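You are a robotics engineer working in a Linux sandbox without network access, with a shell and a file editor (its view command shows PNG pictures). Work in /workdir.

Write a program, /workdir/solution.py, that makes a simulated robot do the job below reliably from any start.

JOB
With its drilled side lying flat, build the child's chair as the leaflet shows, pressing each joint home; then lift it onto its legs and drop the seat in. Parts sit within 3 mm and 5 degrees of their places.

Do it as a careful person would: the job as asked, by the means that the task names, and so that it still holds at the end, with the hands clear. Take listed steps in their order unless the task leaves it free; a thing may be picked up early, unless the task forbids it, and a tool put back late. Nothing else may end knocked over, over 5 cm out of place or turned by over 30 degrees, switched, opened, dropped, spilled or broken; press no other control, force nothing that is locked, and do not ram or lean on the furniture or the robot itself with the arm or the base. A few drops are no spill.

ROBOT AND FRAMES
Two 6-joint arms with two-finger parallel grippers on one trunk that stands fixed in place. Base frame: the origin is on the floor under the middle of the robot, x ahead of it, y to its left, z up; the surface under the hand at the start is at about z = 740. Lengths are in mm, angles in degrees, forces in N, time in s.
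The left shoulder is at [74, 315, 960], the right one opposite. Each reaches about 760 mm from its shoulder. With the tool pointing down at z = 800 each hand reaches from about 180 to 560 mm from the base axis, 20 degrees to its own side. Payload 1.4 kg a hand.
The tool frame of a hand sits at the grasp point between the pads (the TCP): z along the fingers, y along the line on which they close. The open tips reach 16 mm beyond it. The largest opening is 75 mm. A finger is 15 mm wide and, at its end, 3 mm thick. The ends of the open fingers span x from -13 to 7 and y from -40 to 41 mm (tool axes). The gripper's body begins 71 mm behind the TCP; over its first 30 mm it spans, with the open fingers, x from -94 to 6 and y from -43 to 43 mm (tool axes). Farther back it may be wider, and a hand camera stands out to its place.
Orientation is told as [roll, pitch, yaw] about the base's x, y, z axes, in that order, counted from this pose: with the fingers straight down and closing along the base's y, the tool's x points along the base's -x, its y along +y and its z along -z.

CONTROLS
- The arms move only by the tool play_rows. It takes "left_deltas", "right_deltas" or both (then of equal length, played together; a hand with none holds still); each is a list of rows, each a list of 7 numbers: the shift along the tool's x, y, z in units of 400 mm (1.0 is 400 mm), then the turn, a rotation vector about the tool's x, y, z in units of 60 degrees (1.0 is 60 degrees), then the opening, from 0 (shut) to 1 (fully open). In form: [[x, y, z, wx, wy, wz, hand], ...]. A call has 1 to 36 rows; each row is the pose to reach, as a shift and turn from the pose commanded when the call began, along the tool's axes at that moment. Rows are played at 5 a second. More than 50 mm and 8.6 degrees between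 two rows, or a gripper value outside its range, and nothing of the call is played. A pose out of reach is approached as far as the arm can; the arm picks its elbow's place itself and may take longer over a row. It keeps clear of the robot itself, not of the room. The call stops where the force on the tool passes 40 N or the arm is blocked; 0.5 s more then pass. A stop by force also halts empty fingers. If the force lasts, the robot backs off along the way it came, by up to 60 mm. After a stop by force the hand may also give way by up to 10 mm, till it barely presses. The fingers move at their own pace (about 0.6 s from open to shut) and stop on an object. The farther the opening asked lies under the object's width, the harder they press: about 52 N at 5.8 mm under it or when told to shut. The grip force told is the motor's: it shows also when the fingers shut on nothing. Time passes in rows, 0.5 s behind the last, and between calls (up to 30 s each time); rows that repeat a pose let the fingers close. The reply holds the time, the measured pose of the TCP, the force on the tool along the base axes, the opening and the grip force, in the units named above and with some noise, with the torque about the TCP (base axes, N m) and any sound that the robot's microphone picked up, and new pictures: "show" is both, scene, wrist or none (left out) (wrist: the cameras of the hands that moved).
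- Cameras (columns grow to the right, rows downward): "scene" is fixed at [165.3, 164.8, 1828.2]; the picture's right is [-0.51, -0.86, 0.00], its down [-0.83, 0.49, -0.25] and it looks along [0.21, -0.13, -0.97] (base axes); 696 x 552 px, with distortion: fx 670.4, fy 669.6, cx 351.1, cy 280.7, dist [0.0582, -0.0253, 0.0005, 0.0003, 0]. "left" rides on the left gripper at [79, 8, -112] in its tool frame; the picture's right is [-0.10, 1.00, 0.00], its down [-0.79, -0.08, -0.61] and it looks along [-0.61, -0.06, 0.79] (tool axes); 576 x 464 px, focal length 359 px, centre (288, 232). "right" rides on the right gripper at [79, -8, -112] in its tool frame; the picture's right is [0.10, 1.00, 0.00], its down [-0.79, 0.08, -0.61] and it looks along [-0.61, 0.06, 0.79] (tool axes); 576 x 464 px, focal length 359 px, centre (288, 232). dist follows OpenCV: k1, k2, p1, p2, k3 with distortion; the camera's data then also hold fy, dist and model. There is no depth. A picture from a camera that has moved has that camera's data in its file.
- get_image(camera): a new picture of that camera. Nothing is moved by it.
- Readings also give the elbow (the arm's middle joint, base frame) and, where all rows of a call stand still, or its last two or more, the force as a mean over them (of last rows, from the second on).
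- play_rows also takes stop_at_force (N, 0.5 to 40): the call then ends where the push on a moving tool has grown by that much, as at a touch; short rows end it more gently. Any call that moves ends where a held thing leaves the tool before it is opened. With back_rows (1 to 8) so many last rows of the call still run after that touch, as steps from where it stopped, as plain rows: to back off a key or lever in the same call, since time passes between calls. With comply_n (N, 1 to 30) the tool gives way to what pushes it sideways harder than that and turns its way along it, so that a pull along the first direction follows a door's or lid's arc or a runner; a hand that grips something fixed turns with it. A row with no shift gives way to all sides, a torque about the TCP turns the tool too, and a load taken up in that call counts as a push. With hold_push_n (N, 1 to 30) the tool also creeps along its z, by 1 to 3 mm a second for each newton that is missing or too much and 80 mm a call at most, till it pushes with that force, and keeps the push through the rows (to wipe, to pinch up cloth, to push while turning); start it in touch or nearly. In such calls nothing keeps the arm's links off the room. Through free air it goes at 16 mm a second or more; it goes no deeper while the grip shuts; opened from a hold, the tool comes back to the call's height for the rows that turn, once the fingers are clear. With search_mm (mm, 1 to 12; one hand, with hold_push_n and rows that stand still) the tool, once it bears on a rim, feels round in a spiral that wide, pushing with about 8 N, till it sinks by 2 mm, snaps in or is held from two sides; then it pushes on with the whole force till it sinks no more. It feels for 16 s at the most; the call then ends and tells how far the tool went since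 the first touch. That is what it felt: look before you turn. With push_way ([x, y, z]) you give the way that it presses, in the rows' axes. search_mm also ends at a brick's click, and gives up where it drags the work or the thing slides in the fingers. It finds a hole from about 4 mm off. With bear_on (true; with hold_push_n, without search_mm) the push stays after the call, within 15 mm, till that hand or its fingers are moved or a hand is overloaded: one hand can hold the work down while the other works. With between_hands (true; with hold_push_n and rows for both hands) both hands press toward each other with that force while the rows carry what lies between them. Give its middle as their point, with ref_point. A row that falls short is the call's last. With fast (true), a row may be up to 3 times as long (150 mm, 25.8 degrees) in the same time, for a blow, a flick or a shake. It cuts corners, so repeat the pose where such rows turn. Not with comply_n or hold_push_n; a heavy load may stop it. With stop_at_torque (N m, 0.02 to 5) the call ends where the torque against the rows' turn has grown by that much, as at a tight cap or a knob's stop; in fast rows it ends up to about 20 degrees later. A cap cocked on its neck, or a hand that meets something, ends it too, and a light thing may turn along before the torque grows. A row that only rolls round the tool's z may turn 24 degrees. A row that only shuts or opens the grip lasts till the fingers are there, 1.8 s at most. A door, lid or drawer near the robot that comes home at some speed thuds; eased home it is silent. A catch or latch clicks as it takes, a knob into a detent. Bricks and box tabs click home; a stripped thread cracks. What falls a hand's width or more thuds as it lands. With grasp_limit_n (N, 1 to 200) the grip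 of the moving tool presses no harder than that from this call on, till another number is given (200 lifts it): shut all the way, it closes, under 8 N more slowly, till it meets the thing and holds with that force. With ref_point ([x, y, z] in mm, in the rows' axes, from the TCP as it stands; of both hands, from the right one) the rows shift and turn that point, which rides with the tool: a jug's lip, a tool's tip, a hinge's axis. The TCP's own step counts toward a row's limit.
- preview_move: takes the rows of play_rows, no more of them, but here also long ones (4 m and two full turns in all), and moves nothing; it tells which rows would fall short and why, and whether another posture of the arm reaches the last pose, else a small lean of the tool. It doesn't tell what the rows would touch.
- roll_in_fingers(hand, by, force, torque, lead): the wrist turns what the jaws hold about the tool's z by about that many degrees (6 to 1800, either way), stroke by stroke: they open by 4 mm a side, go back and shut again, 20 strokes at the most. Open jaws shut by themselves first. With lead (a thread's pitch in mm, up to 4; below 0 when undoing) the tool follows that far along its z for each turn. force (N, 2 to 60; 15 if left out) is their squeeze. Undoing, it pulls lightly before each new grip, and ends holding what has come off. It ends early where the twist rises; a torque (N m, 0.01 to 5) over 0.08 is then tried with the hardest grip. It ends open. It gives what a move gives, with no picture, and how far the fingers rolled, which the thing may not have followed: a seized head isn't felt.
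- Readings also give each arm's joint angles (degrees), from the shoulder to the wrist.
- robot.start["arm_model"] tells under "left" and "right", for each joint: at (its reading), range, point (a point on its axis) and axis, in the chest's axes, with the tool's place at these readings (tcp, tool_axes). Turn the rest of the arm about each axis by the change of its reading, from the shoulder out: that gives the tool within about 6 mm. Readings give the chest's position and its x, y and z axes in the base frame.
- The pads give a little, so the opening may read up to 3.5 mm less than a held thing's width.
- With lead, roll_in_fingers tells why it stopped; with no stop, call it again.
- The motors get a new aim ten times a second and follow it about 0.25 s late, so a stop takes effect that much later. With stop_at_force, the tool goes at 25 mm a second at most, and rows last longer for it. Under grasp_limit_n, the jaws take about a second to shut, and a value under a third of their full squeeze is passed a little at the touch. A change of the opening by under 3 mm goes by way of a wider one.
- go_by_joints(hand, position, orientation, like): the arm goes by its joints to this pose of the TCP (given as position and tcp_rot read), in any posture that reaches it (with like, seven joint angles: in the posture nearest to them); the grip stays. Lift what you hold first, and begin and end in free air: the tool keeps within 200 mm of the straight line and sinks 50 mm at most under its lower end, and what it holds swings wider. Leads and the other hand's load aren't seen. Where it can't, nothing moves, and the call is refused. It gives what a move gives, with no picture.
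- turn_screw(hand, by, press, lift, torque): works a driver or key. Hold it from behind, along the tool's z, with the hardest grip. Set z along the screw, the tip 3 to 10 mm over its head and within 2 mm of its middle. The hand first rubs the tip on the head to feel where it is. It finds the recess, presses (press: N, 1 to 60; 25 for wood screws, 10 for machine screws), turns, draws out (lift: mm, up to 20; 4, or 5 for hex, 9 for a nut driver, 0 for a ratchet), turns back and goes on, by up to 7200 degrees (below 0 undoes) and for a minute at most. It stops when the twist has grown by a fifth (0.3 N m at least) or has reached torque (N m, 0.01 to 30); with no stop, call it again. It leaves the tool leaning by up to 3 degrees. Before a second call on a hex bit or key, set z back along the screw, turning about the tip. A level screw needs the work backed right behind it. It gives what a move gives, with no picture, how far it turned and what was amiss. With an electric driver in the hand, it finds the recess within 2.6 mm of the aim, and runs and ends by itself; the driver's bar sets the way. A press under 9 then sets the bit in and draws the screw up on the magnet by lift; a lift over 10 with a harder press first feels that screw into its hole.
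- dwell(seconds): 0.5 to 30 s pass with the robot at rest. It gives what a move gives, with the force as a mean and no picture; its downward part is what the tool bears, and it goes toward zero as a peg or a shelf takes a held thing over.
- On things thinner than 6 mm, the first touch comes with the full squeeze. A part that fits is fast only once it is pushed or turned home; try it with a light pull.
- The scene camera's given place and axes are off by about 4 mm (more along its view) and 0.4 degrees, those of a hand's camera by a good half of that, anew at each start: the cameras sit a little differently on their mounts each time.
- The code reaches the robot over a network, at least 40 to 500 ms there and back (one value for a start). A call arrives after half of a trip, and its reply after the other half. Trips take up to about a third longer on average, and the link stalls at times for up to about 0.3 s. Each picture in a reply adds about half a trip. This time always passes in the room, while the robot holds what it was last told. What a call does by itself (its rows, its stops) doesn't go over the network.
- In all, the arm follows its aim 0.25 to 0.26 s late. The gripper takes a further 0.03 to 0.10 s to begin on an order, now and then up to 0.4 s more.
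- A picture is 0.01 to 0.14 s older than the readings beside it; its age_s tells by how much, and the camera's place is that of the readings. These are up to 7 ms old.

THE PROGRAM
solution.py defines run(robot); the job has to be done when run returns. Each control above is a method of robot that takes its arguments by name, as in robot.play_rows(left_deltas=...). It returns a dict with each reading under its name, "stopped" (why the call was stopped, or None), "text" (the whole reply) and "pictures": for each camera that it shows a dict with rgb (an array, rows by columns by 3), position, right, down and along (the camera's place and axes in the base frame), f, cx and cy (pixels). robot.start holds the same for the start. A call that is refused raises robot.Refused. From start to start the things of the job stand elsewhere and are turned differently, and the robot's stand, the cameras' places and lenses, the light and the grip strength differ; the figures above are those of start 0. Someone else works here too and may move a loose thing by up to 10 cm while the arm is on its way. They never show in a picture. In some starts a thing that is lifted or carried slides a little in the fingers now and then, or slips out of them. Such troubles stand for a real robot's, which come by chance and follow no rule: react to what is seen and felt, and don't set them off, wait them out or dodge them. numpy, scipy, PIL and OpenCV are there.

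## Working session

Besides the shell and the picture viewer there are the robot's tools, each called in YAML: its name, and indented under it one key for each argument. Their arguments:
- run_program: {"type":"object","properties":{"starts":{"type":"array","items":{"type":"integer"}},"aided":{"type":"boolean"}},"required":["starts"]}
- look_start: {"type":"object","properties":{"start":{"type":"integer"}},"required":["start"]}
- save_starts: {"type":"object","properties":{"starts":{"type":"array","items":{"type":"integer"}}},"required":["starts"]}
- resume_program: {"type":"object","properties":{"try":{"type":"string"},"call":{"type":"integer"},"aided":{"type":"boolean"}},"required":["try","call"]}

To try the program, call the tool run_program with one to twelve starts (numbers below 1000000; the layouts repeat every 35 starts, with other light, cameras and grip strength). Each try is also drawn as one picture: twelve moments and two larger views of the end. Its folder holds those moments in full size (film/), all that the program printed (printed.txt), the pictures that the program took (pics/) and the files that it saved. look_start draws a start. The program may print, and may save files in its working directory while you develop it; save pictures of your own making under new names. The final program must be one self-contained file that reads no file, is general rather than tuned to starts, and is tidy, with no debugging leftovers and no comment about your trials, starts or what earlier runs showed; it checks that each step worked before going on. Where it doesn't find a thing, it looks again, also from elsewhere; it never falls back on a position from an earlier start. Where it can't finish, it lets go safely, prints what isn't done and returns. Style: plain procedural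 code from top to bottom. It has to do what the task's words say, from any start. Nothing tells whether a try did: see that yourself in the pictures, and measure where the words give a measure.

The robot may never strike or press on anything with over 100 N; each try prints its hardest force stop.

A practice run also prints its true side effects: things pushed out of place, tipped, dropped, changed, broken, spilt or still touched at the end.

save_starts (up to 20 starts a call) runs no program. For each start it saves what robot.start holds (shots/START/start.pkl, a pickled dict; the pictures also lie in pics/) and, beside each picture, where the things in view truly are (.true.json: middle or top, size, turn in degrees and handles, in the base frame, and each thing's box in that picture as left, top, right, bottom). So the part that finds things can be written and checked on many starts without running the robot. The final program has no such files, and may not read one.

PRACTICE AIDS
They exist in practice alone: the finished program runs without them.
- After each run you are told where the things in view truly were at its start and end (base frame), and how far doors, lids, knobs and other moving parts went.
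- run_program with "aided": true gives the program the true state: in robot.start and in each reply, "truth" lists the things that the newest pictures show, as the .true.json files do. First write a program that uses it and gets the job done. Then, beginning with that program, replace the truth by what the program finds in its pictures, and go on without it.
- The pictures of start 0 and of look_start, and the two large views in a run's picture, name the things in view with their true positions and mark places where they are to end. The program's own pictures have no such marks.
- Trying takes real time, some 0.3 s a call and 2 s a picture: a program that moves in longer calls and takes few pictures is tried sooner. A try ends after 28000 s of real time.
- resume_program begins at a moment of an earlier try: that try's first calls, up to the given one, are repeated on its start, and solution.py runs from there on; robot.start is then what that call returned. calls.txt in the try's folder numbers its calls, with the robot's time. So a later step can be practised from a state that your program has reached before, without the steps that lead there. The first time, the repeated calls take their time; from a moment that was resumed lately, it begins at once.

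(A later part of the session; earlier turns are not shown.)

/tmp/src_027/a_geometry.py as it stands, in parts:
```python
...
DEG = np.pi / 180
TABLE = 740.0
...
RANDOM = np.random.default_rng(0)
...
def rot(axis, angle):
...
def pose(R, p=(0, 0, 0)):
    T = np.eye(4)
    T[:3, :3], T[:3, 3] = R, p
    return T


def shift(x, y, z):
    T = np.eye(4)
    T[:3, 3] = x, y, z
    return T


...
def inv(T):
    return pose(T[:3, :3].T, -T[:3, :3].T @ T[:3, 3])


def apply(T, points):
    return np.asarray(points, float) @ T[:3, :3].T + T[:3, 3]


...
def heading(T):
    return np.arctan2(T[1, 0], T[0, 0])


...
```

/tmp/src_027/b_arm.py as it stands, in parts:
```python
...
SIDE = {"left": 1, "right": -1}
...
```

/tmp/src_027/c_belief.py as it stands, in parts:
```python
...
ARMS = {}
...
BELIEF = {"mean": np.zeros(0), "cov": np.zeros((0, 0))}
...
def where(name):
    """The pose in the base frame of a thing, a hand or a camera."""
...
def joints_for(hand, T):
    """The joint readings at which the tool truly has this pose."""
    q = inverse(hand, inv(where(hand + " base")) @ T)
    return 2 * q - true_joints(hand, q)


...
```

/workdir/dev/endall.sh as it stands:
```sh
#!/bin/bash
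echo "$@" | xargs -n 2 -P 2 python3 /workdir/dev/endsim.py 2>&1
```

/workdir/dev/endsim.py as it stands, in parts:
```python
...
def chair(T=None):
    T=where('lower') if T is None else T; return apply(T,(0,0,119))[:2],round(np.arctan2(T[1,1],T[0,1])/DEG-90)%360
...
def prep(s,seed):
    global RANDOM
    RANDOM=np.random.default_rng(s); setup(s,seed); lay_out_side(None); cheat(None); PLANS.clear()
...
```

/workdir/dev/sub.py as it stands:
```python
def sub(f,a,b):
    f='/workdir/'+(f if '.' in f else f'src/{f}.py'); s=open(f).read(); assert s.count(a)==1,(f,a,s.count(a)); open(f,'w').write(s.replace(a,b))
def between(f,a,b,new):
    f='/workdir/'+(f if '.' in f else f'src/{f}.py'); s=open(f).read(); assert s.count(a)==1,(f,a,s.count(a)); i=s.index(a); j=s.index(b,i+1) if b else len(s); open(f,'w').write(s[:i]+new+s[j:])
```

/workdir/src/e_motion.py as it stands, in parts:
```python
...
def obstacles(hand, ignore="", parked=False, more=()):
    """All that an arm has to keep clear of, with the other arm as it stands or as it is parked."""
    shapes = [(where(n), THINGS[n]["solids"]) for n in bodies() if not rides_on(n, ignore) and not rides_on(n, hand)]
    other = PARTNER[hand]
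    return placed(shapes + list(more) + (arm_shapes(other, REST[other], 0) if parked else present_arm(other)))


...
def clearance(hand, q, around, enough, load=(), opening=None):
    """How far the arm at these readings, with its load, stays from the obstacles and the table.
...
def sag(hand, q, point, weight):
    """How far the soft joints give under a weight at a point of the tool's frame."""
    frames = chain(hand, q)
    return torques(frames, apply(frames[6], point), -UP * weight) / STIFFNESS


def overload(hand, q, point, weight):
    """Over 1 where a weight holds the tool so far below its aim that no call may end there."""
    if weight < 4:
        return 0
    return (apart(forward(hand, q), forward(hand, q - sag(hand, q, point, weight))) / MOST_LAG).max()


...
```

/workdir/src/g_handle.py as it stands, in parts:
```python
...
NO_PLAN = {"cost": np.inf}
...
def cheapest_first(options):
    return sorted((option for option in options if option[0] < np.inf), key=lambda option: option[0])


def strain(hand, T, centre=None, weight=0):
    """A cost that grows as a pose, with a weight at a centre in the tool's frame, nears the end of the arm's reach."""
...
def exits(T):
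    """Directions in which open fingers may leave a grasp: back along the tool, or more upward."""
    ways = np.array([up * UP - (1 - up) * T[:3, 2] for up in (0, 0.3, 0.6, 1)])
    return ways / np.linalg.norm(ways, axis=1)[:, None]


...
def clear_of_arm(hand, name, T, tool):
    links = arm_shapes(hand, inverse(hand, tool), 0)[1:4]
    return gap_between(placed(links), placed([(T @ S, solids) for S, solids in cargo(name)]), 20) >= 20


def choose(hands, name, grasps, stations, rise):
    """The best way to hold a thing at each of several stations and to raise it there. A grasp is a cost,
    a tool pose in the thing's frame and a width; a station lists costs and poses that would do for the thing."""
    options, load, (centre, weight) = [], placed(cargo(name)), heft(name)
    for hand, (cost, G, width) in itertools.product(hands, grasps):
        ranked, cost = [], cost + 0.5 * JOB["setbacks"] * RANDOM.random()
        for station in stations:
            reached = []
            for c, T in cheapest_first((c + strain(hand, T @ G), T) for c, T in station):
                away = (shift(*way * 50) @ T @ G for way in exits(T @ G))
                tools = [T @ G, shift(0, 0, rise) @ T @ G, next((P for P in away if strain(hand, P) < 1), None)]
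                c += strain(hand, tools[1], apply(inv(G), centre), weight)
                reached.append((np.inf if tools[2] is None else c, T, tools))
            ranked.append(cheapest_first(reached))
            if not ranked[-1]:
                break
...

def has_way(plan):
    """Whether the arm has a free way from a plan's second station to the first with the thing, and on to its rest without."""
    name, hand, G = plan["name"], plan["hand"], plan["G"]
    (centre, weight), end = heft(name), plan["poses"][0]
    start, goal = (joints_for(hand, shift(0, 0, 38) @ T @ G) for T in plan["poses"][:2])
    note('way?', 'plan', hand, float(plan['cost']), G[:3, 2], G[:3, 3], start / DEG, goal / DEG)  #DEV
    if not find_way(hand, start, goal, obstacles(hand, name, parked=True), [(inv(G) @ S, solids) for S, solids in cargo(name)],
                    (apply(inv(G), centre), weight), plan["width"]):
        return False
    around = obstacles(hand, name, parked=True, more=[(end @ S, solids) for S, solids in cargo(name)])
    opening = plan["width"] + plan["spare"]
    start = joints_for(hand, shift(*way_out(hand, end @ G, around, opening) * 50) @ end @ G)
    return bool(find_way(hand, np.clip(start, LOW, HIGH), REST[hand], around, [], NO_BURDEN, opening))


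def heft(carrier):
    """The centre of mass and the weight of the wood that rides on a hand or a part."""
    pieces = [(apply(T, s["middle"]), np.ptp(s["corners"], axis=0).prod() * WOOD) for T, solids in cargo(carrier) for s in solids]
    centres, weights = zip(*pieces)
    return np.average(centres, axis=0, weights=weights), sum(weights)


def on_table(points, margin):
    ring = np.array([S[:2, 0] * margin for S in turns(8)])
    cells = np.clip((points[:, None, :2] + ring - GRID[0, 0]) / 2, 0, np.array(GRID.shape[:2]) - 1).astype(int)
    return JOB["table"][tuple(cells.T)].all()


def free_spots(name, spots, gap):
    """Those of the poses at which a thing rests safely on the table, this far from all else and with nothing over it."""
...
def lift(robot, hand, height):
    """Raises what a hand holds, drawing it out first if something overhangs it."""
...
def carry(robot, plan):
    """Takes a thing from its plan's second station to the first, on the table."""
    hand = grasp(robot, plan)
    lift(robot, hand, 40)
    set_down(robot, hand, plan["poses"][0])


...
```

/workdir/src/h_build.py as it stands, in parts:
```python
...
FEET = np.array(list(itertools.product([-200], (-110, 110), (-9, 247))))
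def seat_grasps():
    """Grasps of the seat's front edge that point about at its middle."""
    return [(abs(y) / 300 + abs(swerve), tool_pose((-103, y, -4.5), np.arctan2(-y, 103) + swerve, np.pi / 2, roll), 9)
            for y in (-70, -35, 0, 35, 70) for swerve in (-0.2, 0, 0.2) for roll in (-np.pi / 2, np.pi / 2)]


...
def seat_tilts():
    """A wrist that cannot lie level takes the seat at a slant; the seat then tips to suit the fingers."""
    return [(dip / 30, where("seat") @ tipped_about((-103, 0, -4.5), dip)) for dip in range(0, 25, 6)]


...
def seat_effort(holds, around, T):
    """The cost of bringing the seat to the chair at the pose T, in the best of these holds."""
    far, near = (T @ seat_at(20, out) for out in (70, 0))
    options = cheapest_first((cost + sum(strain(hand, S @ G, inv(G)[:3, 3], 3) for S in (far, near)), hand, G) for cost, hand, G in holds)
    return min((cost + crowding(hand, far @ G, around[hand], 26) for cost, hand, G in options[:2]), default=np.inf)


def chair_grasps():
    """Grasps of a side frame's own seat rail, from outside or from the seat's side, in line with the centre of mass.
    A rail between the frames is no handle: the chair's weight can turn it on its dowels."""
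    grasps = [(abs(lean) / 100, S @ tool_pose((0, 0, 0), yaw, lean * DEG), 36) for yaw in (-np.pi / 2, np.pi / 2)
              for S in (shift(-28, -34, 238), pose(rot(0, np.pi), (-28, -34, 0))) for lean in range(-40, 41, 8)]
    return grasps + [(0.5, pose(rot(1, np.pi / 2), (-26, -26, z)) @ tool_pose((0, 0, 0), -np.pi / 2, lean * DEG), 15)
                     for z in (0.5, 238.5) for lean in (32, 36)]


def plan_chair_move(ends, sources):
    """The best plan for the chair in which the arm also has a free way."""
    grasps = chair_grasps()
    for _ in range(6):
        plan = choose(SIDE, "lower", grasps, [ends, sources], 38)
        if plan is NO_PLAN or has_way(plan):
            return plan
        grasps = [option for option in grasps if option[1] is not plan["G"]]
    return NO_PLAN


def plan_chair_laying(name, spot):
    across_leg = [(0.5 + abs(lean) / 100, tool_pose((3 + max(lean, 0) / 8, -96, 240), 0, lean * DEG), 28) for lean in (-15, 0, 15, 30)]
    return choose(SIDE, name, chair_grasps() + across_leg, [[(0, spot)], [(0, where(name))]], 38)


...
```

```bash
cd /workdir && cat > /tmp/d2.py <<'E'
__name__='x'
exec(open('/workdir/dev/endsim.py').read())
np.set_printoptions(precision=1)
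for s in map(int,sys.argv[1:]):
    prep(s,0); print(s,where('seat')[:3,3],where('lower')[:3,3])
    plans = [choose([hand], "seat", [option], [seat_tilts()], 60) for hand in SIDE for option in seat_grasps()]
    holds = cheapest_first((plan["cost"], plan["hand"], plan["G"]) for plan in plans if plan is not NO_PLAN)[:12]
    print([(round(float(c),1),h) for c,h,G in holds])
    T=pose(rot(2, 89*DEG) @ rot(1, -np.pi / 2), (480, 239, TABLE + 200)) @ shift(0, 0, -119)
    around = {hand: obstacles(hand, "lower", parked=True) for hand in SIDE}
    print(chair(T),'free',len(list(free_spots('lower',[T],26))),on_table(apply(T, FEET), 30),'effort',seat_effort(holds,around,T))
    p=choose(SIDE,'lower',chair_grasps(),[[(0,T)],[(0,where('lower'))]],38); print(p['cost'],p.get('hand'))
    for c,G,w in chair_grasps():
        st=strain('right',T@G)
        if st<np.inf:
            q=joints_for('right',T@G); cen,wt=heft('lower')
            print(G[:3,3],G[:3,2],q/DEG,round(st,2),strain('right',shift(0,0,38)@T@G,apply(inv(G),cen),wt),clearance('right',q,around['right'],30,opening=w+17),overload('right',q,apply(inv(G),cen),wt))
E
python3 /tmp/d2.py 5 14; diff <(cd /tmp/src_027; cat *.py) <(cd src; cat *.py) | head -150
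```

```text
5 [ 575. -380.  809.] [383. -93. 749.]
[(0.7, 'right'), (0.8, 'right'), (0.9, 'right'), (0.9, 'right'), (1.0, 'right'), (1.1, 'right'), (1.2, 'right'), (1.2, 'right'), (1.2, 'right'), (1.2, 'right'), (1.3, 'right'), (1.3, 'right')]
(array([480., 239.]), 89) free 1 True effort 0.6864077125694897
inf None
[-28. -34. 238.] [-0.   0.3 -1. ] [ 27.5  86.3  32.7 -26.  -80.   89.8] 0.46 0.4626661335604718 -1.0 0.8468207374848639
[-28. -34. 238.] [-0.   0.1 -1. ] [ 27.5  76.1  54.1 -37.2 -72.   89.8] 0.13 0.12870291371655607 20.44371456125009 0.9260313666704552
[-28. -34. 238.] [ 0. -0. -1.] [ 27.9  69.9  67.5 -44.4 -63.6  89.8] 0.0 inf 30 1.029943733854749
[-28. -34. 238.] [ 0.  -0.1 -1. ] [ 28.7  65.2  77.9 -50.1 -54.8  89.8] 0 inf 30 1.1577961792285267
[-28. -34. 238.] [ 0.  -0.3 -1. ] [ 29.9  61.4  86.4 -54.8 -45.6  89.8] 0 inf 30 1.307167862731632
[-28. -34. 238.] [ 0.  -0.4 -0.9] [ 31.5  58.3  93.4 -58.7 -36.   89.8] 0 inf 30 1.472351638958101
[-28. -34. 238.] [ 0.  -0.5 -0.8] [ 33.5  55.9  99.1 -62.  -26.   89.8] 0 inf 30 1.643515317084023
[-28. -34. 238.] [ 0.  -0.6 -0.8] [ 36.   54.1 103.4 -64.5 -15.5  89.8] 0.0 inf 30 1.80669496191664
[-28. -34. 238.] [-0.  -0.6 -0.8] [ 47.   52.5 107.3 -66.8  -4.5 -90.3] 0.02 inf 30 1.9812644092775247
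[-28. -34. 238.] [-0.  -0.5 -0.8] [ 43.9  52.2 108.1 -67.3 -15.6 -90.3] 0.03 inf 30 1.9884336255812005
[-28. -34. 238.] [-0.  -0.4 -0.9] [ 40.9  52.4 107.5 -66.9 -26.6 -90.3] 0.02 inf 30 1.9401417940598744
[-28. -34. 238.] [-0.  -0.3 -1. ] [ 37.9  53.2 105.6 -65.8 -37.6 -90.3] 0.01 inf 30 1.8431484260320694
[-28. -34. 238.] [-0.  -0.1 -1. ] [ 35.2  54.6 102.2 -63.8 -48.3 -90.3] 0.0 inf 30 1.7110171529147626
[-28. -34. 238.] [ 0.  0. -1.] [ 32.9  56.6  97.5 -61.1 -58.6 -90.3] 0 inf 30 1.5749054622949992
[-28. -34. 238.] [ 0.   0.1 -1. ] [ 31.   59.2  91.5 -57.6 -68.5 -90.3] 0.05 inf 13.021427117794033 1.5395753125273888
[-28. -34. 238.] [ 0.   0.3 -1. ] [ 29.5  62.4  84.1 -53.5 -78.  -90.3] 0.36 inf -1.0 1.4996260580997456
14 [ 575. -380.  809.] [400. -83. 749.]
[(0.7, 'right'), (0.9, 'right'), (0.9, 'right'), (1.0, 'right'), (1.0, 'right'), (1.1, 'right'), (1.2, 'right'), (1.2, 'right'), (1.4, 'right'), (1.4, 'right'), (1.5, 'right'), (1.5, 'right')]
(array([480., 239.]), 89) free 1 True effort 0.8708755352382921
1.2173849256539984 right
[-28. -34. 238.] [-0.   0.3 -1. ] [ 25.7  85.   31.4 -31.  -80.2  92.4] 0.47 0.4734117422288051 -1.0 0.8629595733568293
[-28. -34. 238.] [-0.   0.1 -1. ] [ 25.7  74.9  52.7 -42.2 -72.2  92.4] 0.13 0.13439955922550523 20.443714561250204 0.9446363028227325
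[-28. -34. 238.] [ 0. -0. -1.] [ 26.1  68.7  66.1 -49.4 -63.8  92.4] 0.0 inf 30 1.047214402999193
[-28. -34. 238.] [ 0.  -0.1 -1. ] [ 26.9  63.9  76.5 -55.  -55.   92.4] 0 inf 30 1.1714646301201046
[-28. -34. 238.] [ 0.  -0.3 -1. ] [ 28.1  60.1  85.  -59.8 -45.8  92.4] 0 inf 30 1.3155410854502005
[-28. -34. 238.] [ 0.  -0.4 -0.9] [ 29.7  57.1  92.  -63.7 -36.2  92.4] 0.0 inf 30 1.474225250998686
[-28. -34. 238.] [ 0.  -0.5 -0.8] [ 31.7  54.7  97.7 -67.  -26.2  92.4] 0.02 inf 30 1.638216609913982
[-28. -34. 238.] [ 0.  -0.6 -0.8] [ 34.2  52.9 102.  -69.5 -15.7  92.4] 0.06 inf 30 1.794179730962633
[-28. -34. 238.] [-0.  -0.6 -0.8] [ 45.2  51.3 105.9 -71.8  -4.7 -87.7] 0.12 inf 30 1.9647041797084164
[-28. -34. 238.] [-0.  -0.5 -0.8] [ 42.1  50.9 106.8 -72.3 -15.8 -87.7] 0.13 inf 30 1.9722993756653782
[-28. -34. 238.] [-0.  -0.4 -0.9] [ 39.1  51.2 106.2 -71.9 -26.8 -87.7] 0.12 inf 30 1.9266520359747399
[-28. -34. 238.] [-0.  -0.3 -1. ] [ 36.1  52.  104.2 -70.8 -37.8 -87.7] 0.09 inf 30 1.8341754828241423
[-28. -34. 238.] [-0.  -0.1 -1. ] [ 33.4  53.3 100.9 -68.8 -48.5 -87.7] 0.05 inf 30 1.707799428281414
[-28. -34. 238.] [ 0.  0. -1.] [ 31.1  55.3  96.2 -66.1 -58.8 -87.7] 0.01 inf 30 1.5641241158952237
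[-28. -34. 238.] [ 0.   0.1 -1. ] [ 29.2  57.9  90.1 -62.6 -68.7 -87.7] 0.05 inf 13.066499464610573 1.5280127476347325
[-28. -34. 238.] [ 0.   0.3 -1. ] [ 27.7  61.2  82.7 -58.5 -78.2 -87.7] 0.37 inf -1.0 1.487736660600817
475c475
<     ahead = (points[..., 2] > 30) & (np.abs(points[..., :2]).max(-1) < points[..., 2])
---
>     ahead = (points[..., 2] > 60) & (np.abs(points[..., :2]).max(-1) < points[..., 2])
701c701
< GRID = np.stack(np.meshgrid(np.arange(100, 860, 2.0), np.arange(-760, 660, 2.0), indexing="ij"), -1)
---
> GRID = np.stack(np.meshgrid(np.arange(100, 1000, 2.0), np.arange(-760, 660, 2.0), indexing="ij"), -1)
888c888,889
<     if leeway(q) < 0 or np.linalg.norm(forward(hand, q)[:3, 3] - shoulder(hand)) < 180:
---
>     wrist, tcp = ((T[:3, 3] - shoulder(hand)) @ rot(2, q[0]) for T in chain(hand, q)[5:])
>     if leeway(q) < 0 or wrist[0] < 60 or np.linalg.norm(tcp) < 180:
892a894,895
>     if q[2] > 115 * DEG:
>         least = gap_between(placed(shapes[:1]), placed(shapes[3:4]), least)
951a955,965
> def shortened(way, free):
>     """The corners that are left of a way when all are cut that can be."""
>     way = np.vstack([way[0]] + [joint_line(a, b, 21)[1:] for a, b in zip(way, way[1:])])
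>     corners = [0]
>     while corners[-1] < len(way) - 1:
>         i = corners[-1]
>         leaps = np.unique(np.geomspace(1, len(way) - 1 - i, 9).round().astype(int))[::-1]
>         corners.append(next(i + n for n in leaps if n == 1 or all(map(free, RANDOM.permutation(joint_line(way[i], way[i + n], 20))))))
>     return way[corners]
> 
> 
968,973c982,985
<             corners = [0]
<             while corners[-1] < len(way) - 1:
<                 i = corners[-1]
<                 leaps = np.unique(np.geomspace(1, len(way) - 1 - i, 9).round().astype(int))[::-1]
<                 corners.append(next(i + n for n in leaps if n == 1 or all(map(free, RANDOM.permutation(joint_line(way[i], way[i + n], 20))))))
<             return [way[i] for i in corners[1:]]
---
>             ways = [shortened(way, free)]
>             if len(ways[0]) > 2:
>                 ways.append(shortened(ways[0][::-1], free)[::-1])
>             return list(min(ways, key=lambda way: (sweep(way[:-1], way[1:]) + 100).sum())[1:])
1004a1017,1019
>     for hand in aims:
>         if ARMS[hand]["adrift"]:
>             reset_aim(robot, hand)
1067,1068d1081
<         if ARMS[hand]["adrift"]:
<             reset_aim(robot, hand)
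1249c1262
<     """Notes the table's near edge and fences off all beyond the parts that is not bare mat."""
---
>     """Notes the table's near edge and fences off the wall behind it and all beyond the parts that is not bare mat."""
1257c1270,1272
<     fence = [box((x.min(), 900), (y[0], y[-1] + 20), (TABLE, 1000)) for x, y in runs]
---
>     wall = GRID[mat.sum(1) > 40, 0, 0][-1] - 10
>     fence = [box((wall, wall + 300), 1200, (TABLE, 2000))]
>     fence += [box((x.min(), wall), (y[0], y[-1] + 20), (TABLE, 1000)) for x, y in runs if x.min() < wall - 10]
1259c1274
<     fence += [box((JOB["edge"], 900), y, (TABLE, TABLE + 70))
---
>     fence += [box((JOB["edge"], wall), y, (TABLE, TABLE + 70))
1573c1588
<         cov = BELIEF["cov"].copy()
---
>         cov, was, fits = BELIEF["cov"].copy(), THINGS[name]["T"], []
1575,1576c1590,1597
<         if best_match(view, [name])[2].get(name, 0) > shares[name] + 0.2:
<             note('SLID', name)  #DEV
---
>         for turn in (0, 12, -12, 24, -24, 36, -36) if view["camera"] == PARTNER[hand] else (0,):
>             THINGS[name]["T"] = pose(rot(1, turn * DEG)) @ was
>             fits.append((best_match(view, [name])[2].get(name, 0) - 0.25 * bool(turn), THINGS[name]["T"]))
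>             if fits[-1][0] > 0.7:
>                 break
>         share, THINGS[name]["T"] = max(fits, key=lambda fit: fit[0])
>         if share > shares[name] + 0.2:
>             note('SLID', name, [round(fit[0], 2) for fit in fits])  #DEV
1579c1600
<         BELIEF["cov"] = cov
---
>         BELIEF["cov"], THINGS[name]["T"] = cov, was
1666c1687
<     return off < 3.5
---
>     return off < 3.5 and doubt(name, base, apply(where(name), tips[0]))[:2].max() < 4
1701c1722
<             stir(robot, hand, touching, apply(where(name), tips).mean(0), 4.5)
---
>             stir(robot, hand, touching, apply(where(name), tips).mean(0), 4.5 + attempt)
2100a2122,2126
> def tipped_about(point, degrees):
>     """Raises the seat's front and lowers its back."""
>     return pose(rot(1, degrees * DEG), point) @ inv(shift(*point))
> 
> 
2103c2129
<     return [(dip / 30, where("seat") @ pose(rot(1, dip * DEG), (-103, 0, -4.5)) @ shift(103, 0, 4.5)) for dip in range(0, 25, 6)]
---
>     return [(dip / 30, where("seat") @ tipped_about((-103, 0, -4.5), dip)) for dip in range(0, 25, 6)]
2238,2239c2264,2268
<     """Rests the seat's back on its rail and lets go of the front from so high that the lower finger clears the front rail."""
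<     S = seat_at(0, 3) @ pose(rot(1, 3 * DEG), (96, 0, -9)) @ shift(-96, 0, 9)
---
>     """Rests the seat's back on its rail and opens the fingers so high up that the lower one cannot strike the front rail.
>     Then it eases the front down on that finger and draws it out."""
>     def tipped(degrees):
>         return holding_at(hand, "lower", seat_at(0, 3) @ tipped_about((96, 0, -9), degrees))
> 
2242c2271
<         ease(robot, hand, holding_at(hand, "lower", S), learn=0.6, pace=4)
---
>         ease(robot, hand, tipped(5), learn=0.6, pace=4)
2243a2273,2275
>     set_jaws(robot, hand, ARMS[hand]["width"] + 6)
>     ease(robot, hand, tipped(3), pace=2)
>     note('seat eased', offsets("seat", "lower", SEAT_PLACE, SEAT_CORNERS).ravel(), truth("seat"))  #DEV
2281a2314
>     park(robot, PARTNER[hand])
2330,2332c2363,2368
<         spots = (shift(x, y, 0) @ pose(rot(2, yaw) @ S[:3, :3], S[:3, 3])
<                  for x, y, yaw in RANDOM.normal(size=(600, 3)) * np.linspace((10, 10, 0.1), (200, 200, 2), 600))
<         set_down(robot, hand, S if name == "seat" else reachable(hand, itertools.chain([S], free_spots(name, spots, 15))))
---
>         moves = RANDOM.normal(size=(600, 3)) * np.linspace((10, 10, 0.1), (200, 200, 2), 600)
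>         if name == "seat":
>             spots = (S @ pose(rot(2, yaw)) @ tipped_about((48, 0, -9), dip) for dip in (0, 10, 20) for yaw in moves[:, 2])
>         else:
>             spots = free_spots(name, (shift(x, y, 0) @ pose(rot(2, yaw) @ S[:3, :3], S[:3, 3]) for x, y, yaw in moves), 15)
>         set_down(robot, hand, reachable(hand, itertools.chain([S], spots)))
```

```bash
cd /workdir && cat > /tmp/d3.py <<'E'
__name__='x'
exec(open('/workdir/dev/endsim.py').read())
np.set_printoptions(precision=1)
for s in map(int,sys.argv[1:]):
    prep(s,0); print(s,where('seat')[:3,3],where('lower')[:3,3],heading(where('lower'))/DEG)
    around = {hand: obstacles(hand, "lower", parked=True) for hand in SIDE}
    T=where('lower')
    for c,G,w in chair_grasps():
        if G[2,3]==238 and abs(G[1,2])<.3:
            q=joints_for('right',T@G); cen,wt=heft('lower')
            print(G[:3,3],G[:3,2],q/DEG,round(strain('right',T@G),2),strain('right',shift(0,0,38)@T@G,apply(inv(G),cen),wt),clearance('right',q,around['right'],30,opening=w+17),clear_of_arm('right','lower',T,T@G))
    spots = (pose(rot(2, yaw), (x, y, TABLE + 9)) for x, y, yaw in RANDOM.uniform((250, -400, -np.pi), (600, 400, np.pi), (6000, 3)))
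    sp=list(free_spots("lower", spots, 20)); print(len(sp))
    pl=[plan_chair_laying('lower',S) for S in sp]
    print([(int(S[0,3]),int(S[1,3]),int(heading(S)/DEG),round(float(p['cost']),1)) for S,p in zip(sp,pl) if p is not NO_PLAN])
E
python3 /tmp/d3.py 5 7
```

```text
5 [ 575. -380.  809.] [383. -93. 749.] 6.0
[-28. -34. 238.] [-0.   0.3 -1. ] [ 15.8   9.2  97.8  73.4 -17.5  99.1] 0.18 0.588870823276277 30 True
[-28. -34. 238.] [-0.   0.1 -1. ] [ 19.6  10.3  94.1  76.9  -9.5 102.6] 0.31 inf 30 True
[-28. -34. 238.] [ 0. -0. -1.] [ 23.4  12.1  90.1  80.8  -1.7 106.4] 0.51 inf 30 True
[-28. -34. 238.] [ 0.  -0.1 -1. ] [ 27.3  14.7  85.9  85.2   5.8 110.4] inf inf 30 True
[-28. -34. 238.] [ 0.  -0.3 -1. ] [ 31.   18.   81.5  90.4  12.9 114.8] inf inf -1.0 True
[-28. -34. 238.] [-0.  -0.3 -1. ] [ 42.5  28.8  71.7  92.2  11.3 -53.5] inf inf -1.0 True
[-28. -34. 238.] [-0.  -0.1 -1. ] [ 39.8  24.3  75.7  87.5   5.1 -57. ] inf inf 30 True
[-28. -34. 238.] [ 0.  0. -1.] [ 36.8  20.2  79.6  83.2  -1.6 -60.2] 0.66 inf 30 True
[-28. -34. 238.] [ 0.   0.1 -1. ] [ 33.5  16.6  83.5  79.3  -8.8 -63.3] 0.43 inf 30 True
[-28. -34. 238.] [ 0.   0.3 -1. ] [ 29.9  13.4  87.3  75.8 -16.4 -66.3] 0.27 inf 30 True
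195
[(402, -237, -63, 0.7), (295, 11, -90, 0.8), (420, -60, -102, 0.7), (411, -41, -19, 0.7), (421, -32, -25, 0.7), (391, 198, -4, 1.4), (423, -160, -122, 0.9), (467, -166, -93, 0.7), (451, -172, -76, 0.7), (364, -139, -86, 0.7), (414, -141, -73, 0.7), (455, -100, -94, 0.7), (415, -108, -119, 1.1), (306, -365, -87, 0.7), (431, -163, -93, 0.7), (380, -221, -80, 0.7), (406, -175, -87, 0.7), (406, -201, -97, 0.7), (386, -140, -69, 0.7), (414, -181, -108, 0.7), (452, -137, -97, 0.7), (336, -122, -100, 0.7), (320, -142, -90, 0.7), (418, -262, -61, 0.7), (332, -107, -79, 0.7), (392, -237, -79, 0.7), (408, -209, -96, 0.7), (471, -111, -78, 0.7), (334, -88, -91, 0.7), (424, -158, -109, 0.7), (364, -154, -103, 0.7), (407, -73, -112, 0.9), (363, -178, -112, 0.7), (426, -76, -13, 0.7), (405, -167, -68, 0.7), (399, -113, 10, 1.4), (460, -154, -81, 0.7), (430, -113, -66, 0.7), (486, -238, -90, 0.7), (410, 36, 0, 0.7), (354, -197, -109, 0.7), (391, -81, 0, 0.8), (329, -217, -86, 0.7), (403, 56, 6, 0.8), (386, -164, -61, 0.7), (346, -133, -101, 0.7), (366, -260, -66, 0.7), (395, -115, -82, 0.7), (367, -76, -98, 0.7), (419, -203, -87, 0.7), (393, -122, -116, 0.9), (391, -119, -73, 0.7), (397, -261, -58, 0.7), (414, 21, -12, 0.7), (453, -161, -95, 0.7), (313, -145, -93, 0.7), (391, -254, -70, 0.7), (454, -105, -94, 0.7), (393, 105, -5, 0.7), (412, -72, -83, 0.7), (387, -201, -96, 0.7), (407, -73, -89, 0.7), (411, -181, -100, 0.7), (405, -194, -87, 0.7), (476, -146, -94, 0.7), (454, -77, -78, 0.7), (393, -63, -60, 0.7), (449, -174, -106, 0.7), (506, -96, -86, 0.7), (436, -49, -96, 0.7), (412, -168, -61, 0.7), (473, -174, -88, 0.7), (415, -48, 2, 0.8), (421, -186, -92, 0.7), (449, -98, -98, 0.7), (509, -226, -86, 0.7), (455, -176, -95, 0.7), (388, -199, -55, 0.7), (388, -183, -99, 0.7), (416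, 85, 2, 0.7), (395, 66, 6, 0.7), (453, -31, -30, 0.7), (456, -133, -99, 0.7), (484, -116, -80, 0.7), (398, -166, -101, 0.7), (436, -33, -11, 0.7), (411, -30, -30, 0.7), (441, -192, -98, 0.7), (388, -225, -65, 0.7), (335, -192, -97, 0.7), (423, -13, -10, 0.7), (421, -106, -70, 0.7), (396, -116, -80, 0.7), (485, -119, -88, 0.7), (384, -78, -99, 0.7), (337, -191, -86, 0.7), (374, -219, -90, 0.7), (429, -109, -73, 0.7), (410, -101, -92, 0.7), (382, -265, -66, 0.7), (374, -165, -100, 0.7), (427, -18, -21, 0.7), (446, -71, -90, 0.7)]
7 [ 575. -380.  809.] [417. -89. 749.] 3.0
[-28. -34. 238.] [-0.   0.3 -1. ] [ 14.7  14.6  89.8  73.3 -17.4 103.6] 0.18 0.5883676893832149 30 True
[-28. -34. 238.] [-0.   0.1 -1. ] [ 18.1  16.1  85.5  77.4  -9.5 106.7] 0.34 inf 30 True
[-28. -34. 238.] [ 0. -0. -1.] [ 21.6  18.4  80.7  82.   -1.8 110.1] 0.58 inf 30 True
[-28. -34. 238.] [ 0.  -0.1 -1. ] [ 25.1  21.4  75.6  87.1   5.7 113.8] inf inf 30 True
[-28. -34. 238.] [ 0.  -0.3 -1. ] [ 28.5  25.1  70.1  93.   12.7 117.8] inf inf -1.0 True
[-28. -34. 238.] [-0.  -0.3 -1. ] [ 39.   37.2  56.9  96.7  11.2 -51.5] inf inf -1.0 True
[-28. -34. 238.] [-0.  -0.1 -1. ] [ 36.6  32.1  62.4  91.1   5.  -54.7] inf inf -1.0 True
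[-28. -34. 238.] [ 0.  0. -1.] [ 33.8  27.5  67.6  85.9  -1.7 -57.7] inf inf 30 True
[-28. -34. 238.] [ 0.   0.1 -1. ] [ 30.8  23.5  72.6  81.2  -8.8 -60.5] 0.54 inf 30 True
[-28. -34. 238.] [ 0.   0.3 -1. ] [ 27.5  19.9  77.4  77.  -16.3 -63.2] 0.32 inf 30 True
217
[(413, -157, -79, 0.7), (381, -71, -93, 0.7), (366, -81, -106, 0.7), (336, -84, -98, 0.7), (351, -155, -87, 0.7), (409, 129, 2, 0.7), (428, 3, -23, 0.7), (397, -56, -105, 0.7), (422, -175, -92, 0.7), (494, -196, -87, 0.7), (401, 14, 6, 0.7), (412, -2, -4, 0.7), (353, -188, -90, 0.7), (434, -149, -93, 0.7), (408, -67, -93, 0.7), (357, -92, -93, 0.7), (333, -258, -87, 0.7), (445, -111, -95, 0.7), (419, -123, -86, 0.7), (418, -117, -90, 0.7), (386, -171, -93, 0.7), (448, -222, -83, 0.7), (324, -340, -91, 0.7), (397, -78, -110, 0.8), (397, -129, -80, 0.7), (343, -183, -94, 0.7), (463, -240, -90, 0.7), (430, -45, -10, 0.7), (317, -306, -82, 0.7), (404, -139, -115, 0.7), (397, -16, -11, 0.7), (435, -182, -108, 0.7), (393, -92, -74, 0.7), (351, -124, -77, 0.7), (359, -35, -67, 0.7), (375, -228, -74, 0.7), (374, -111, -115, 0.8), (457, -136, -86, 0.7), (359, -145, -106, 0.7), (425, -202, -89, 0.7), (449, -192, -107, 0.7), (322, -311, -93, 0.7), (425, -160, -96, 0.7), (412, -151, -76, 0.7), (327, -69, -80, 0.7), (409, -149, -101, 0.7), (322, -64, -80, 0.7), (391, -111, -77, 0.7), (368, -109, -91, 0.7), (332, -134, -97, 0.7), (425, -166, -66, 0.7), (326, -130, -87, 0.7), (385, -80, -57, 0.7), (397, -181, -99, 0.7), (446, -117, -71, 0.7), (336, -258, -82, 0.7), (445, 5, -22, 0.7), (309, -155, -94, 0.7), (401, -225, -68, 0.7), (403, -233, -76, 0.7), (472, -100, -89, 0.7), (449, -159, -79, 0.7), (470, -94, -100, 0.7), (385, 92, 1, 0.7), (385, -129, -59, 0.7), (378, -208, -91, 0.7), (497, -219, -88, 0.7), (429, -186, -78,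 0.7), (384, -56, -113, 1.1), (399, -198, -89, 0.7), (398, -168, -70, 0.7), (417, -164, -88, 0.7), (373, -105, -98, 0.7), (315, -195, -94, 0.7), (433, -129, -84, 0.7), (430, -207, -105, 0.7), (398, 96, 1, 0.7), (369, -170, -76, 0.7), (438, -89, -76, 0.7), (369, -159, -113, 0.7), (384, -274, -57, 0.7), (363, -109, -107, 0.7), (362, -189, -109, 0.7), (400, 60, 3, 0.7), (342, -44, -101, 0.7), (365, -139, -115, 0.7), (336, -169, -96, 0.7), (388, -229, -87, 0.7), (402, -113, -86, 0.7), (402, -22, 12, 1.0), (383, -165, -98, 0.7), (383, 192, -1, 0.9), (355, -79, -78, 0.7), (394, -110, 0, 0.8), (337, -87, -101, 0.7), (336, -101, -88, 0.7), (406, -223, -68, 0.7), (474, -130, -101, 0.7), (402, -175, -68, 0.7), (377, -123, -61, 0.7), (429, -151, -118, 0.7), (416, -140, -123, 0.9), (335, -110, -102, 0.7), (383, -107, -59, 0.7), (344, -189, -78, 0.7), (411, -54, -2, 0.7), (449, -10, -22, 0.7), (412, -147, -127, 1.1), (504, -80, -84, 0.7), (371, -185, -115, 0.7), (396, -110, -106, 0.7), (394, -91, -115, 0.9), (446, -205, -70, 0.7), (382, -183, -94, 0.7), (407, -248, -77, 0.7), (416, -127, -123, 1.0), (326, -342, -82, 0.7), (418, -151, -125, 0.9), (300, 49, -88, 0.8), (393, -14, 0, 0.7), (400, -123, -89, 0.7), (336, -124, -86, 0.7), (480, -203, -79, 0.7), (475, -198, -84, 0.7), (392, -119, -76, 0.7), (430, -114, -80, 0.7), (416, -14, -10, 0.7), (397, -200, -58, 0.7)]
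```

```bash
cd /workdir && python3 - <<'E'
exec(open('/workdir/dev/sub.py').read())
sub('g_handle','''def choose(hands, name, grasps, stations, rise):''','''def choose(hands, name, grasps, stations, rises):''')
sub('g_handle','''        for station in stations:
            reached = []''','''        for station, rise in zip(stations, np.broadcast_to(rises, len(stations))):
            reached = []''')
sub('g_handle','''    start, goal = (joints_for(hand, shift(0, 0, 38) @ T @ G) for T in plan["poses"][:2])
''','''    burden = apply(inv(G), centre), weight
    start, goal = (joints_for(hand, shift(0, 0, headroom(hand, T @ G, burden)) @ T @ G) for T in plan["poses"][:2])
''')
sub('g_handle','''                    (apply(inv(G), centre), weight), plan["width"]):''','''                    burden, plan["width"]):''')
sub('g_handle','''def has_way(plan):''','''def headroom(hand, T, burden):
    """How far to raise a load from the table: 40 mm, unless the wrist comes to its end before."""
    return next((z for z in range(40, 20, -4) if strain(hand, shift(0, 0, z) @ T, *burden) < np.inf), 20)


def has_way(plan):''')
sub('g_handle','''    lift(robot, hand, 40)
    set_down''','''    lift(robot, hand, headroom(hand, where(hand), heft(hand)))
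    set_down''')
sub('h_build','''[ends, sources], 38)''','''[ends, sources], (38, 18))''')
sub('h_build','''for lean in range(-40, 41, 8)]
    return grasps''','''for lean in (-12, 12, *range(-40, 41, 8))]
    return grasps''')
E
timeout 570 dev/endall.sh 5 7 13 27 30 29 33 40 42 48 62 65
```

```text
5 5 [383. -93.] 150 FAIL 167s [ 377. -130.] 228 lR0.7 lL5.6 lL6.5 lL6.6 lL6.3 lL6.2 the chair stands where no arm can bring the seat. the chair stands where no arm can bring the seat. 
7 7 [417. -89.] 150 ok 74s [435. 239.] 92 lR0.7 lR2.8 sR1.0 
13 13 [420. -55.] 150 FAIL 346s [365. -61.] 227 lR0.3 lL6.1 lL7.0 lL8.2 the chair stands where no arm can bring the seat. the left arm finds no free way. 
30 30 [ 416. -132.] 150 FAIL 176s [ 361. -162.] 228 lR0.8 lL5.6 lL6.1 lL6.8 lL6.0 lL6.2 lL6.0 the chair stands where no arm can bring the seat. the chair stands where no arm can bring the seat. 
29 29 [392.  19.] 150 ok 108s [403. 199.] 141 lL0.3 lL1.8 sR1.4 
27 27 [420. -55.] 150 FAIL 185s [ 357. -126.] 230 lR0.4 lL5.8 lL6.7 lL7.2 lL7.0 lL6.9 the chair stands where no arm can bring the seat. the chair stands where no arm can bring the seat. 
```

```bash
cd /workdir && cat > /tmp/d4.py <<'E'
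__name__='x'
exec(open('/workdir/dev/endsim.py').read())
np.set_printoptions(precision=1)
for s in map(int,sys.argv[1:]):
    prep(s,0); print(s,where('seat')[:3,3],where('lower')[:3,3],heading(where('lower'))/DEG, BELIEF['mean'][ARMS['right']['at']][:6]/DEG)
    around = {hand: obstacles(hand, "lower", parked=True) for hand in SIDE}
    E=pose(rot(2, 89*DEG) @ rot(1, -np.pi / 2), (480, 239, TABLE + 200)) @ shift(0, 0, -119)
    for c,G,w in chair_grasps():
      for T,z in ((where('lower'),18),(E,38)):
        if G[2,3]==238 and -.01<G[1,2]<.3 and joints_for('right',T@G)[5]>0:
            q=joints_for('right',T@G); cen,wt=heft('lower')
            print(G[:3,2],q/DEG,round(strain('right',T@G),2),strain('right',shift(0,0,z)@T@G,apply(inv(G),cen),wt),clearance('right',q,around['right'],30,opening=w+17),clear_of_arm('right','lower',T,T@G),[round(float(strain('right',shift(*w*50)@T@G)),2) for w in exits(T@G)], sag('right',q,apply(inv(G),cen),wt)/DEG)
E
python3 /tmp/d4.py 5 13
```

```text
5 [ 575. -380.  809.] [383. -93. 749.] 6.0 [-0.8  0.3 -0.9 -2.5  1.7  0.3]
[-0.   0.2 -1. ] [ 17.7   9.7  96.   75.1 -13.5 100.8] 0.24 0.42353103083462623 30 True [inf, inf, inf, inf] [0.  2.1 1.8 0.9 4.3 0.3]
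[-0.   0.2 -1. ] [ 27.5  80.3  45.3 -32.6 -76.   89.8] 0.27 0.2715632012989419 12.401928278880519 True [0.51, 0.49, 0.39, 0.27] [ 0.   4.1  2.4  6.6  0.8 -1. ]
[-0.   0.3 -1. ] [ 15.8   9.2  97.8  73.4 -17.5  99.1] 0.18 0.34012956703079517 30 True [inf, inf, inf, 0.77] [0.  2.1 1.8 0.9 4.9 0.3]
[-0.   0.3 -1. ] [ 27.5  86.3  32.7 -26.  -80.   89.8] 0.46 0.4626661335604718 -1.0 True [0.76, 0.73, 0.62, 0.46] [ 0.   4.1  2.3  5.9  0.8 -0.6]
[-0.   0.1 -1. ] [ 19.6  10.3  94.1  76.9  -9.5 102.6] 0.31 0.5226279665291386 30 True [inf, inf, inf, inf] [0.  2.1 1.8 0.9 3.7 0.2]
[-0.   0.1 -1. ] [ 27.5  76.1  54.1 -37.2 -72.   89.8] 0.13 0.12870291371655607 20.44371456125009 True [0.3, 0.29, 0.22, 0.13] [ 0.   4.1  2.4  7.2  0.8 -1.4]
[ 0. -0. -1.] [ 23.4  12.1  90.1  80.8  -1.7 106.4] 0.51 inf 30 True [inf, inf, inf, inf] [0.  2.1 1.7 0.6 2.4 0.2]
[ 0. -0. -1.] [ 27.9  69.9  67.5 -44.4 -63.6  89.8] 0.0 inf 30 True [0.05, 0.04, 0.02, 0.0] [ 0.   4.1  2.5  8.6  0.8 -2.3]
13 [ 575. -330.  809.] [420. -55. 749.] -4.0 [ 1.7 -0.4  0.2  4.2 -1.4 -3.6]
[-0.   0.2 -1. ] [ 21.   16.3  87.6  66.6  -9.4 120.8] inf inf -1.0 True [inf, inf, inf, inf] [0.  2.7 2.2 4.4 2.8 0.2]
[-0.   0.2 -1. ] [ 25.   80.9  44.2 -39.2 -73.   93.6] 0.16 0.15846631114141857 11.445510894052745 True [0.35, 0.33, 0.25, 0.16] [ 0.   4.2  2.5  7.3 -1.  -1. ]
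[-0.   0.3 -1. ] [ 19.5  14.8  90.8  63.3 -13.1 119.6] inf inf -1.0 True [inf, inf, inf, inf] [0.  2.7 2.2 4.6 3.3 0.3]
[-0.   0.3 -1. ] [ 25.   86.9  31.7 -32.7 -76.9  93.6] 0.38 0.3104235531448703 -1.0 True [0.56, 0.53, 0.44, 0.31] [ 0.   4.2  2.4  6.6 -1.  -0.6]
[-0.   0.1 -1. ] [ 22.6  17.9  84.3  69.9  -5.7 122.1] inf inf -1.0 True [inf, inf, inf, inf] [0.  2.7 2.2 4.2 2.2 0.1]
[-0.   0.1 -1. ] [ 25.1  76.8  53.  -43.9 -68.9  93.6] 0.06 inf 19.49520921391894 True [0.18, 0.17, 0.12, 0.06] [ 0.   4.2  2.5  7.9 -1.  -1.5]
[ 0. -0. -1.] [ 25.7  21.8  77.2  76.9   1.3 125. ] inf inf -1.0 True [inf, inf, inf, inf] [ 0.   2.7  2.1  3.5  1.  -0.1]
[ 0. -0. -1.] [ 25.4  70.6  66.4 -51.  -60.5  93.6] 0.0 inf 30 True [0.01, 0.01, 0.0, 0.0] [ 0.   4.2  2.5  9.2 -1.  -2.3]
```

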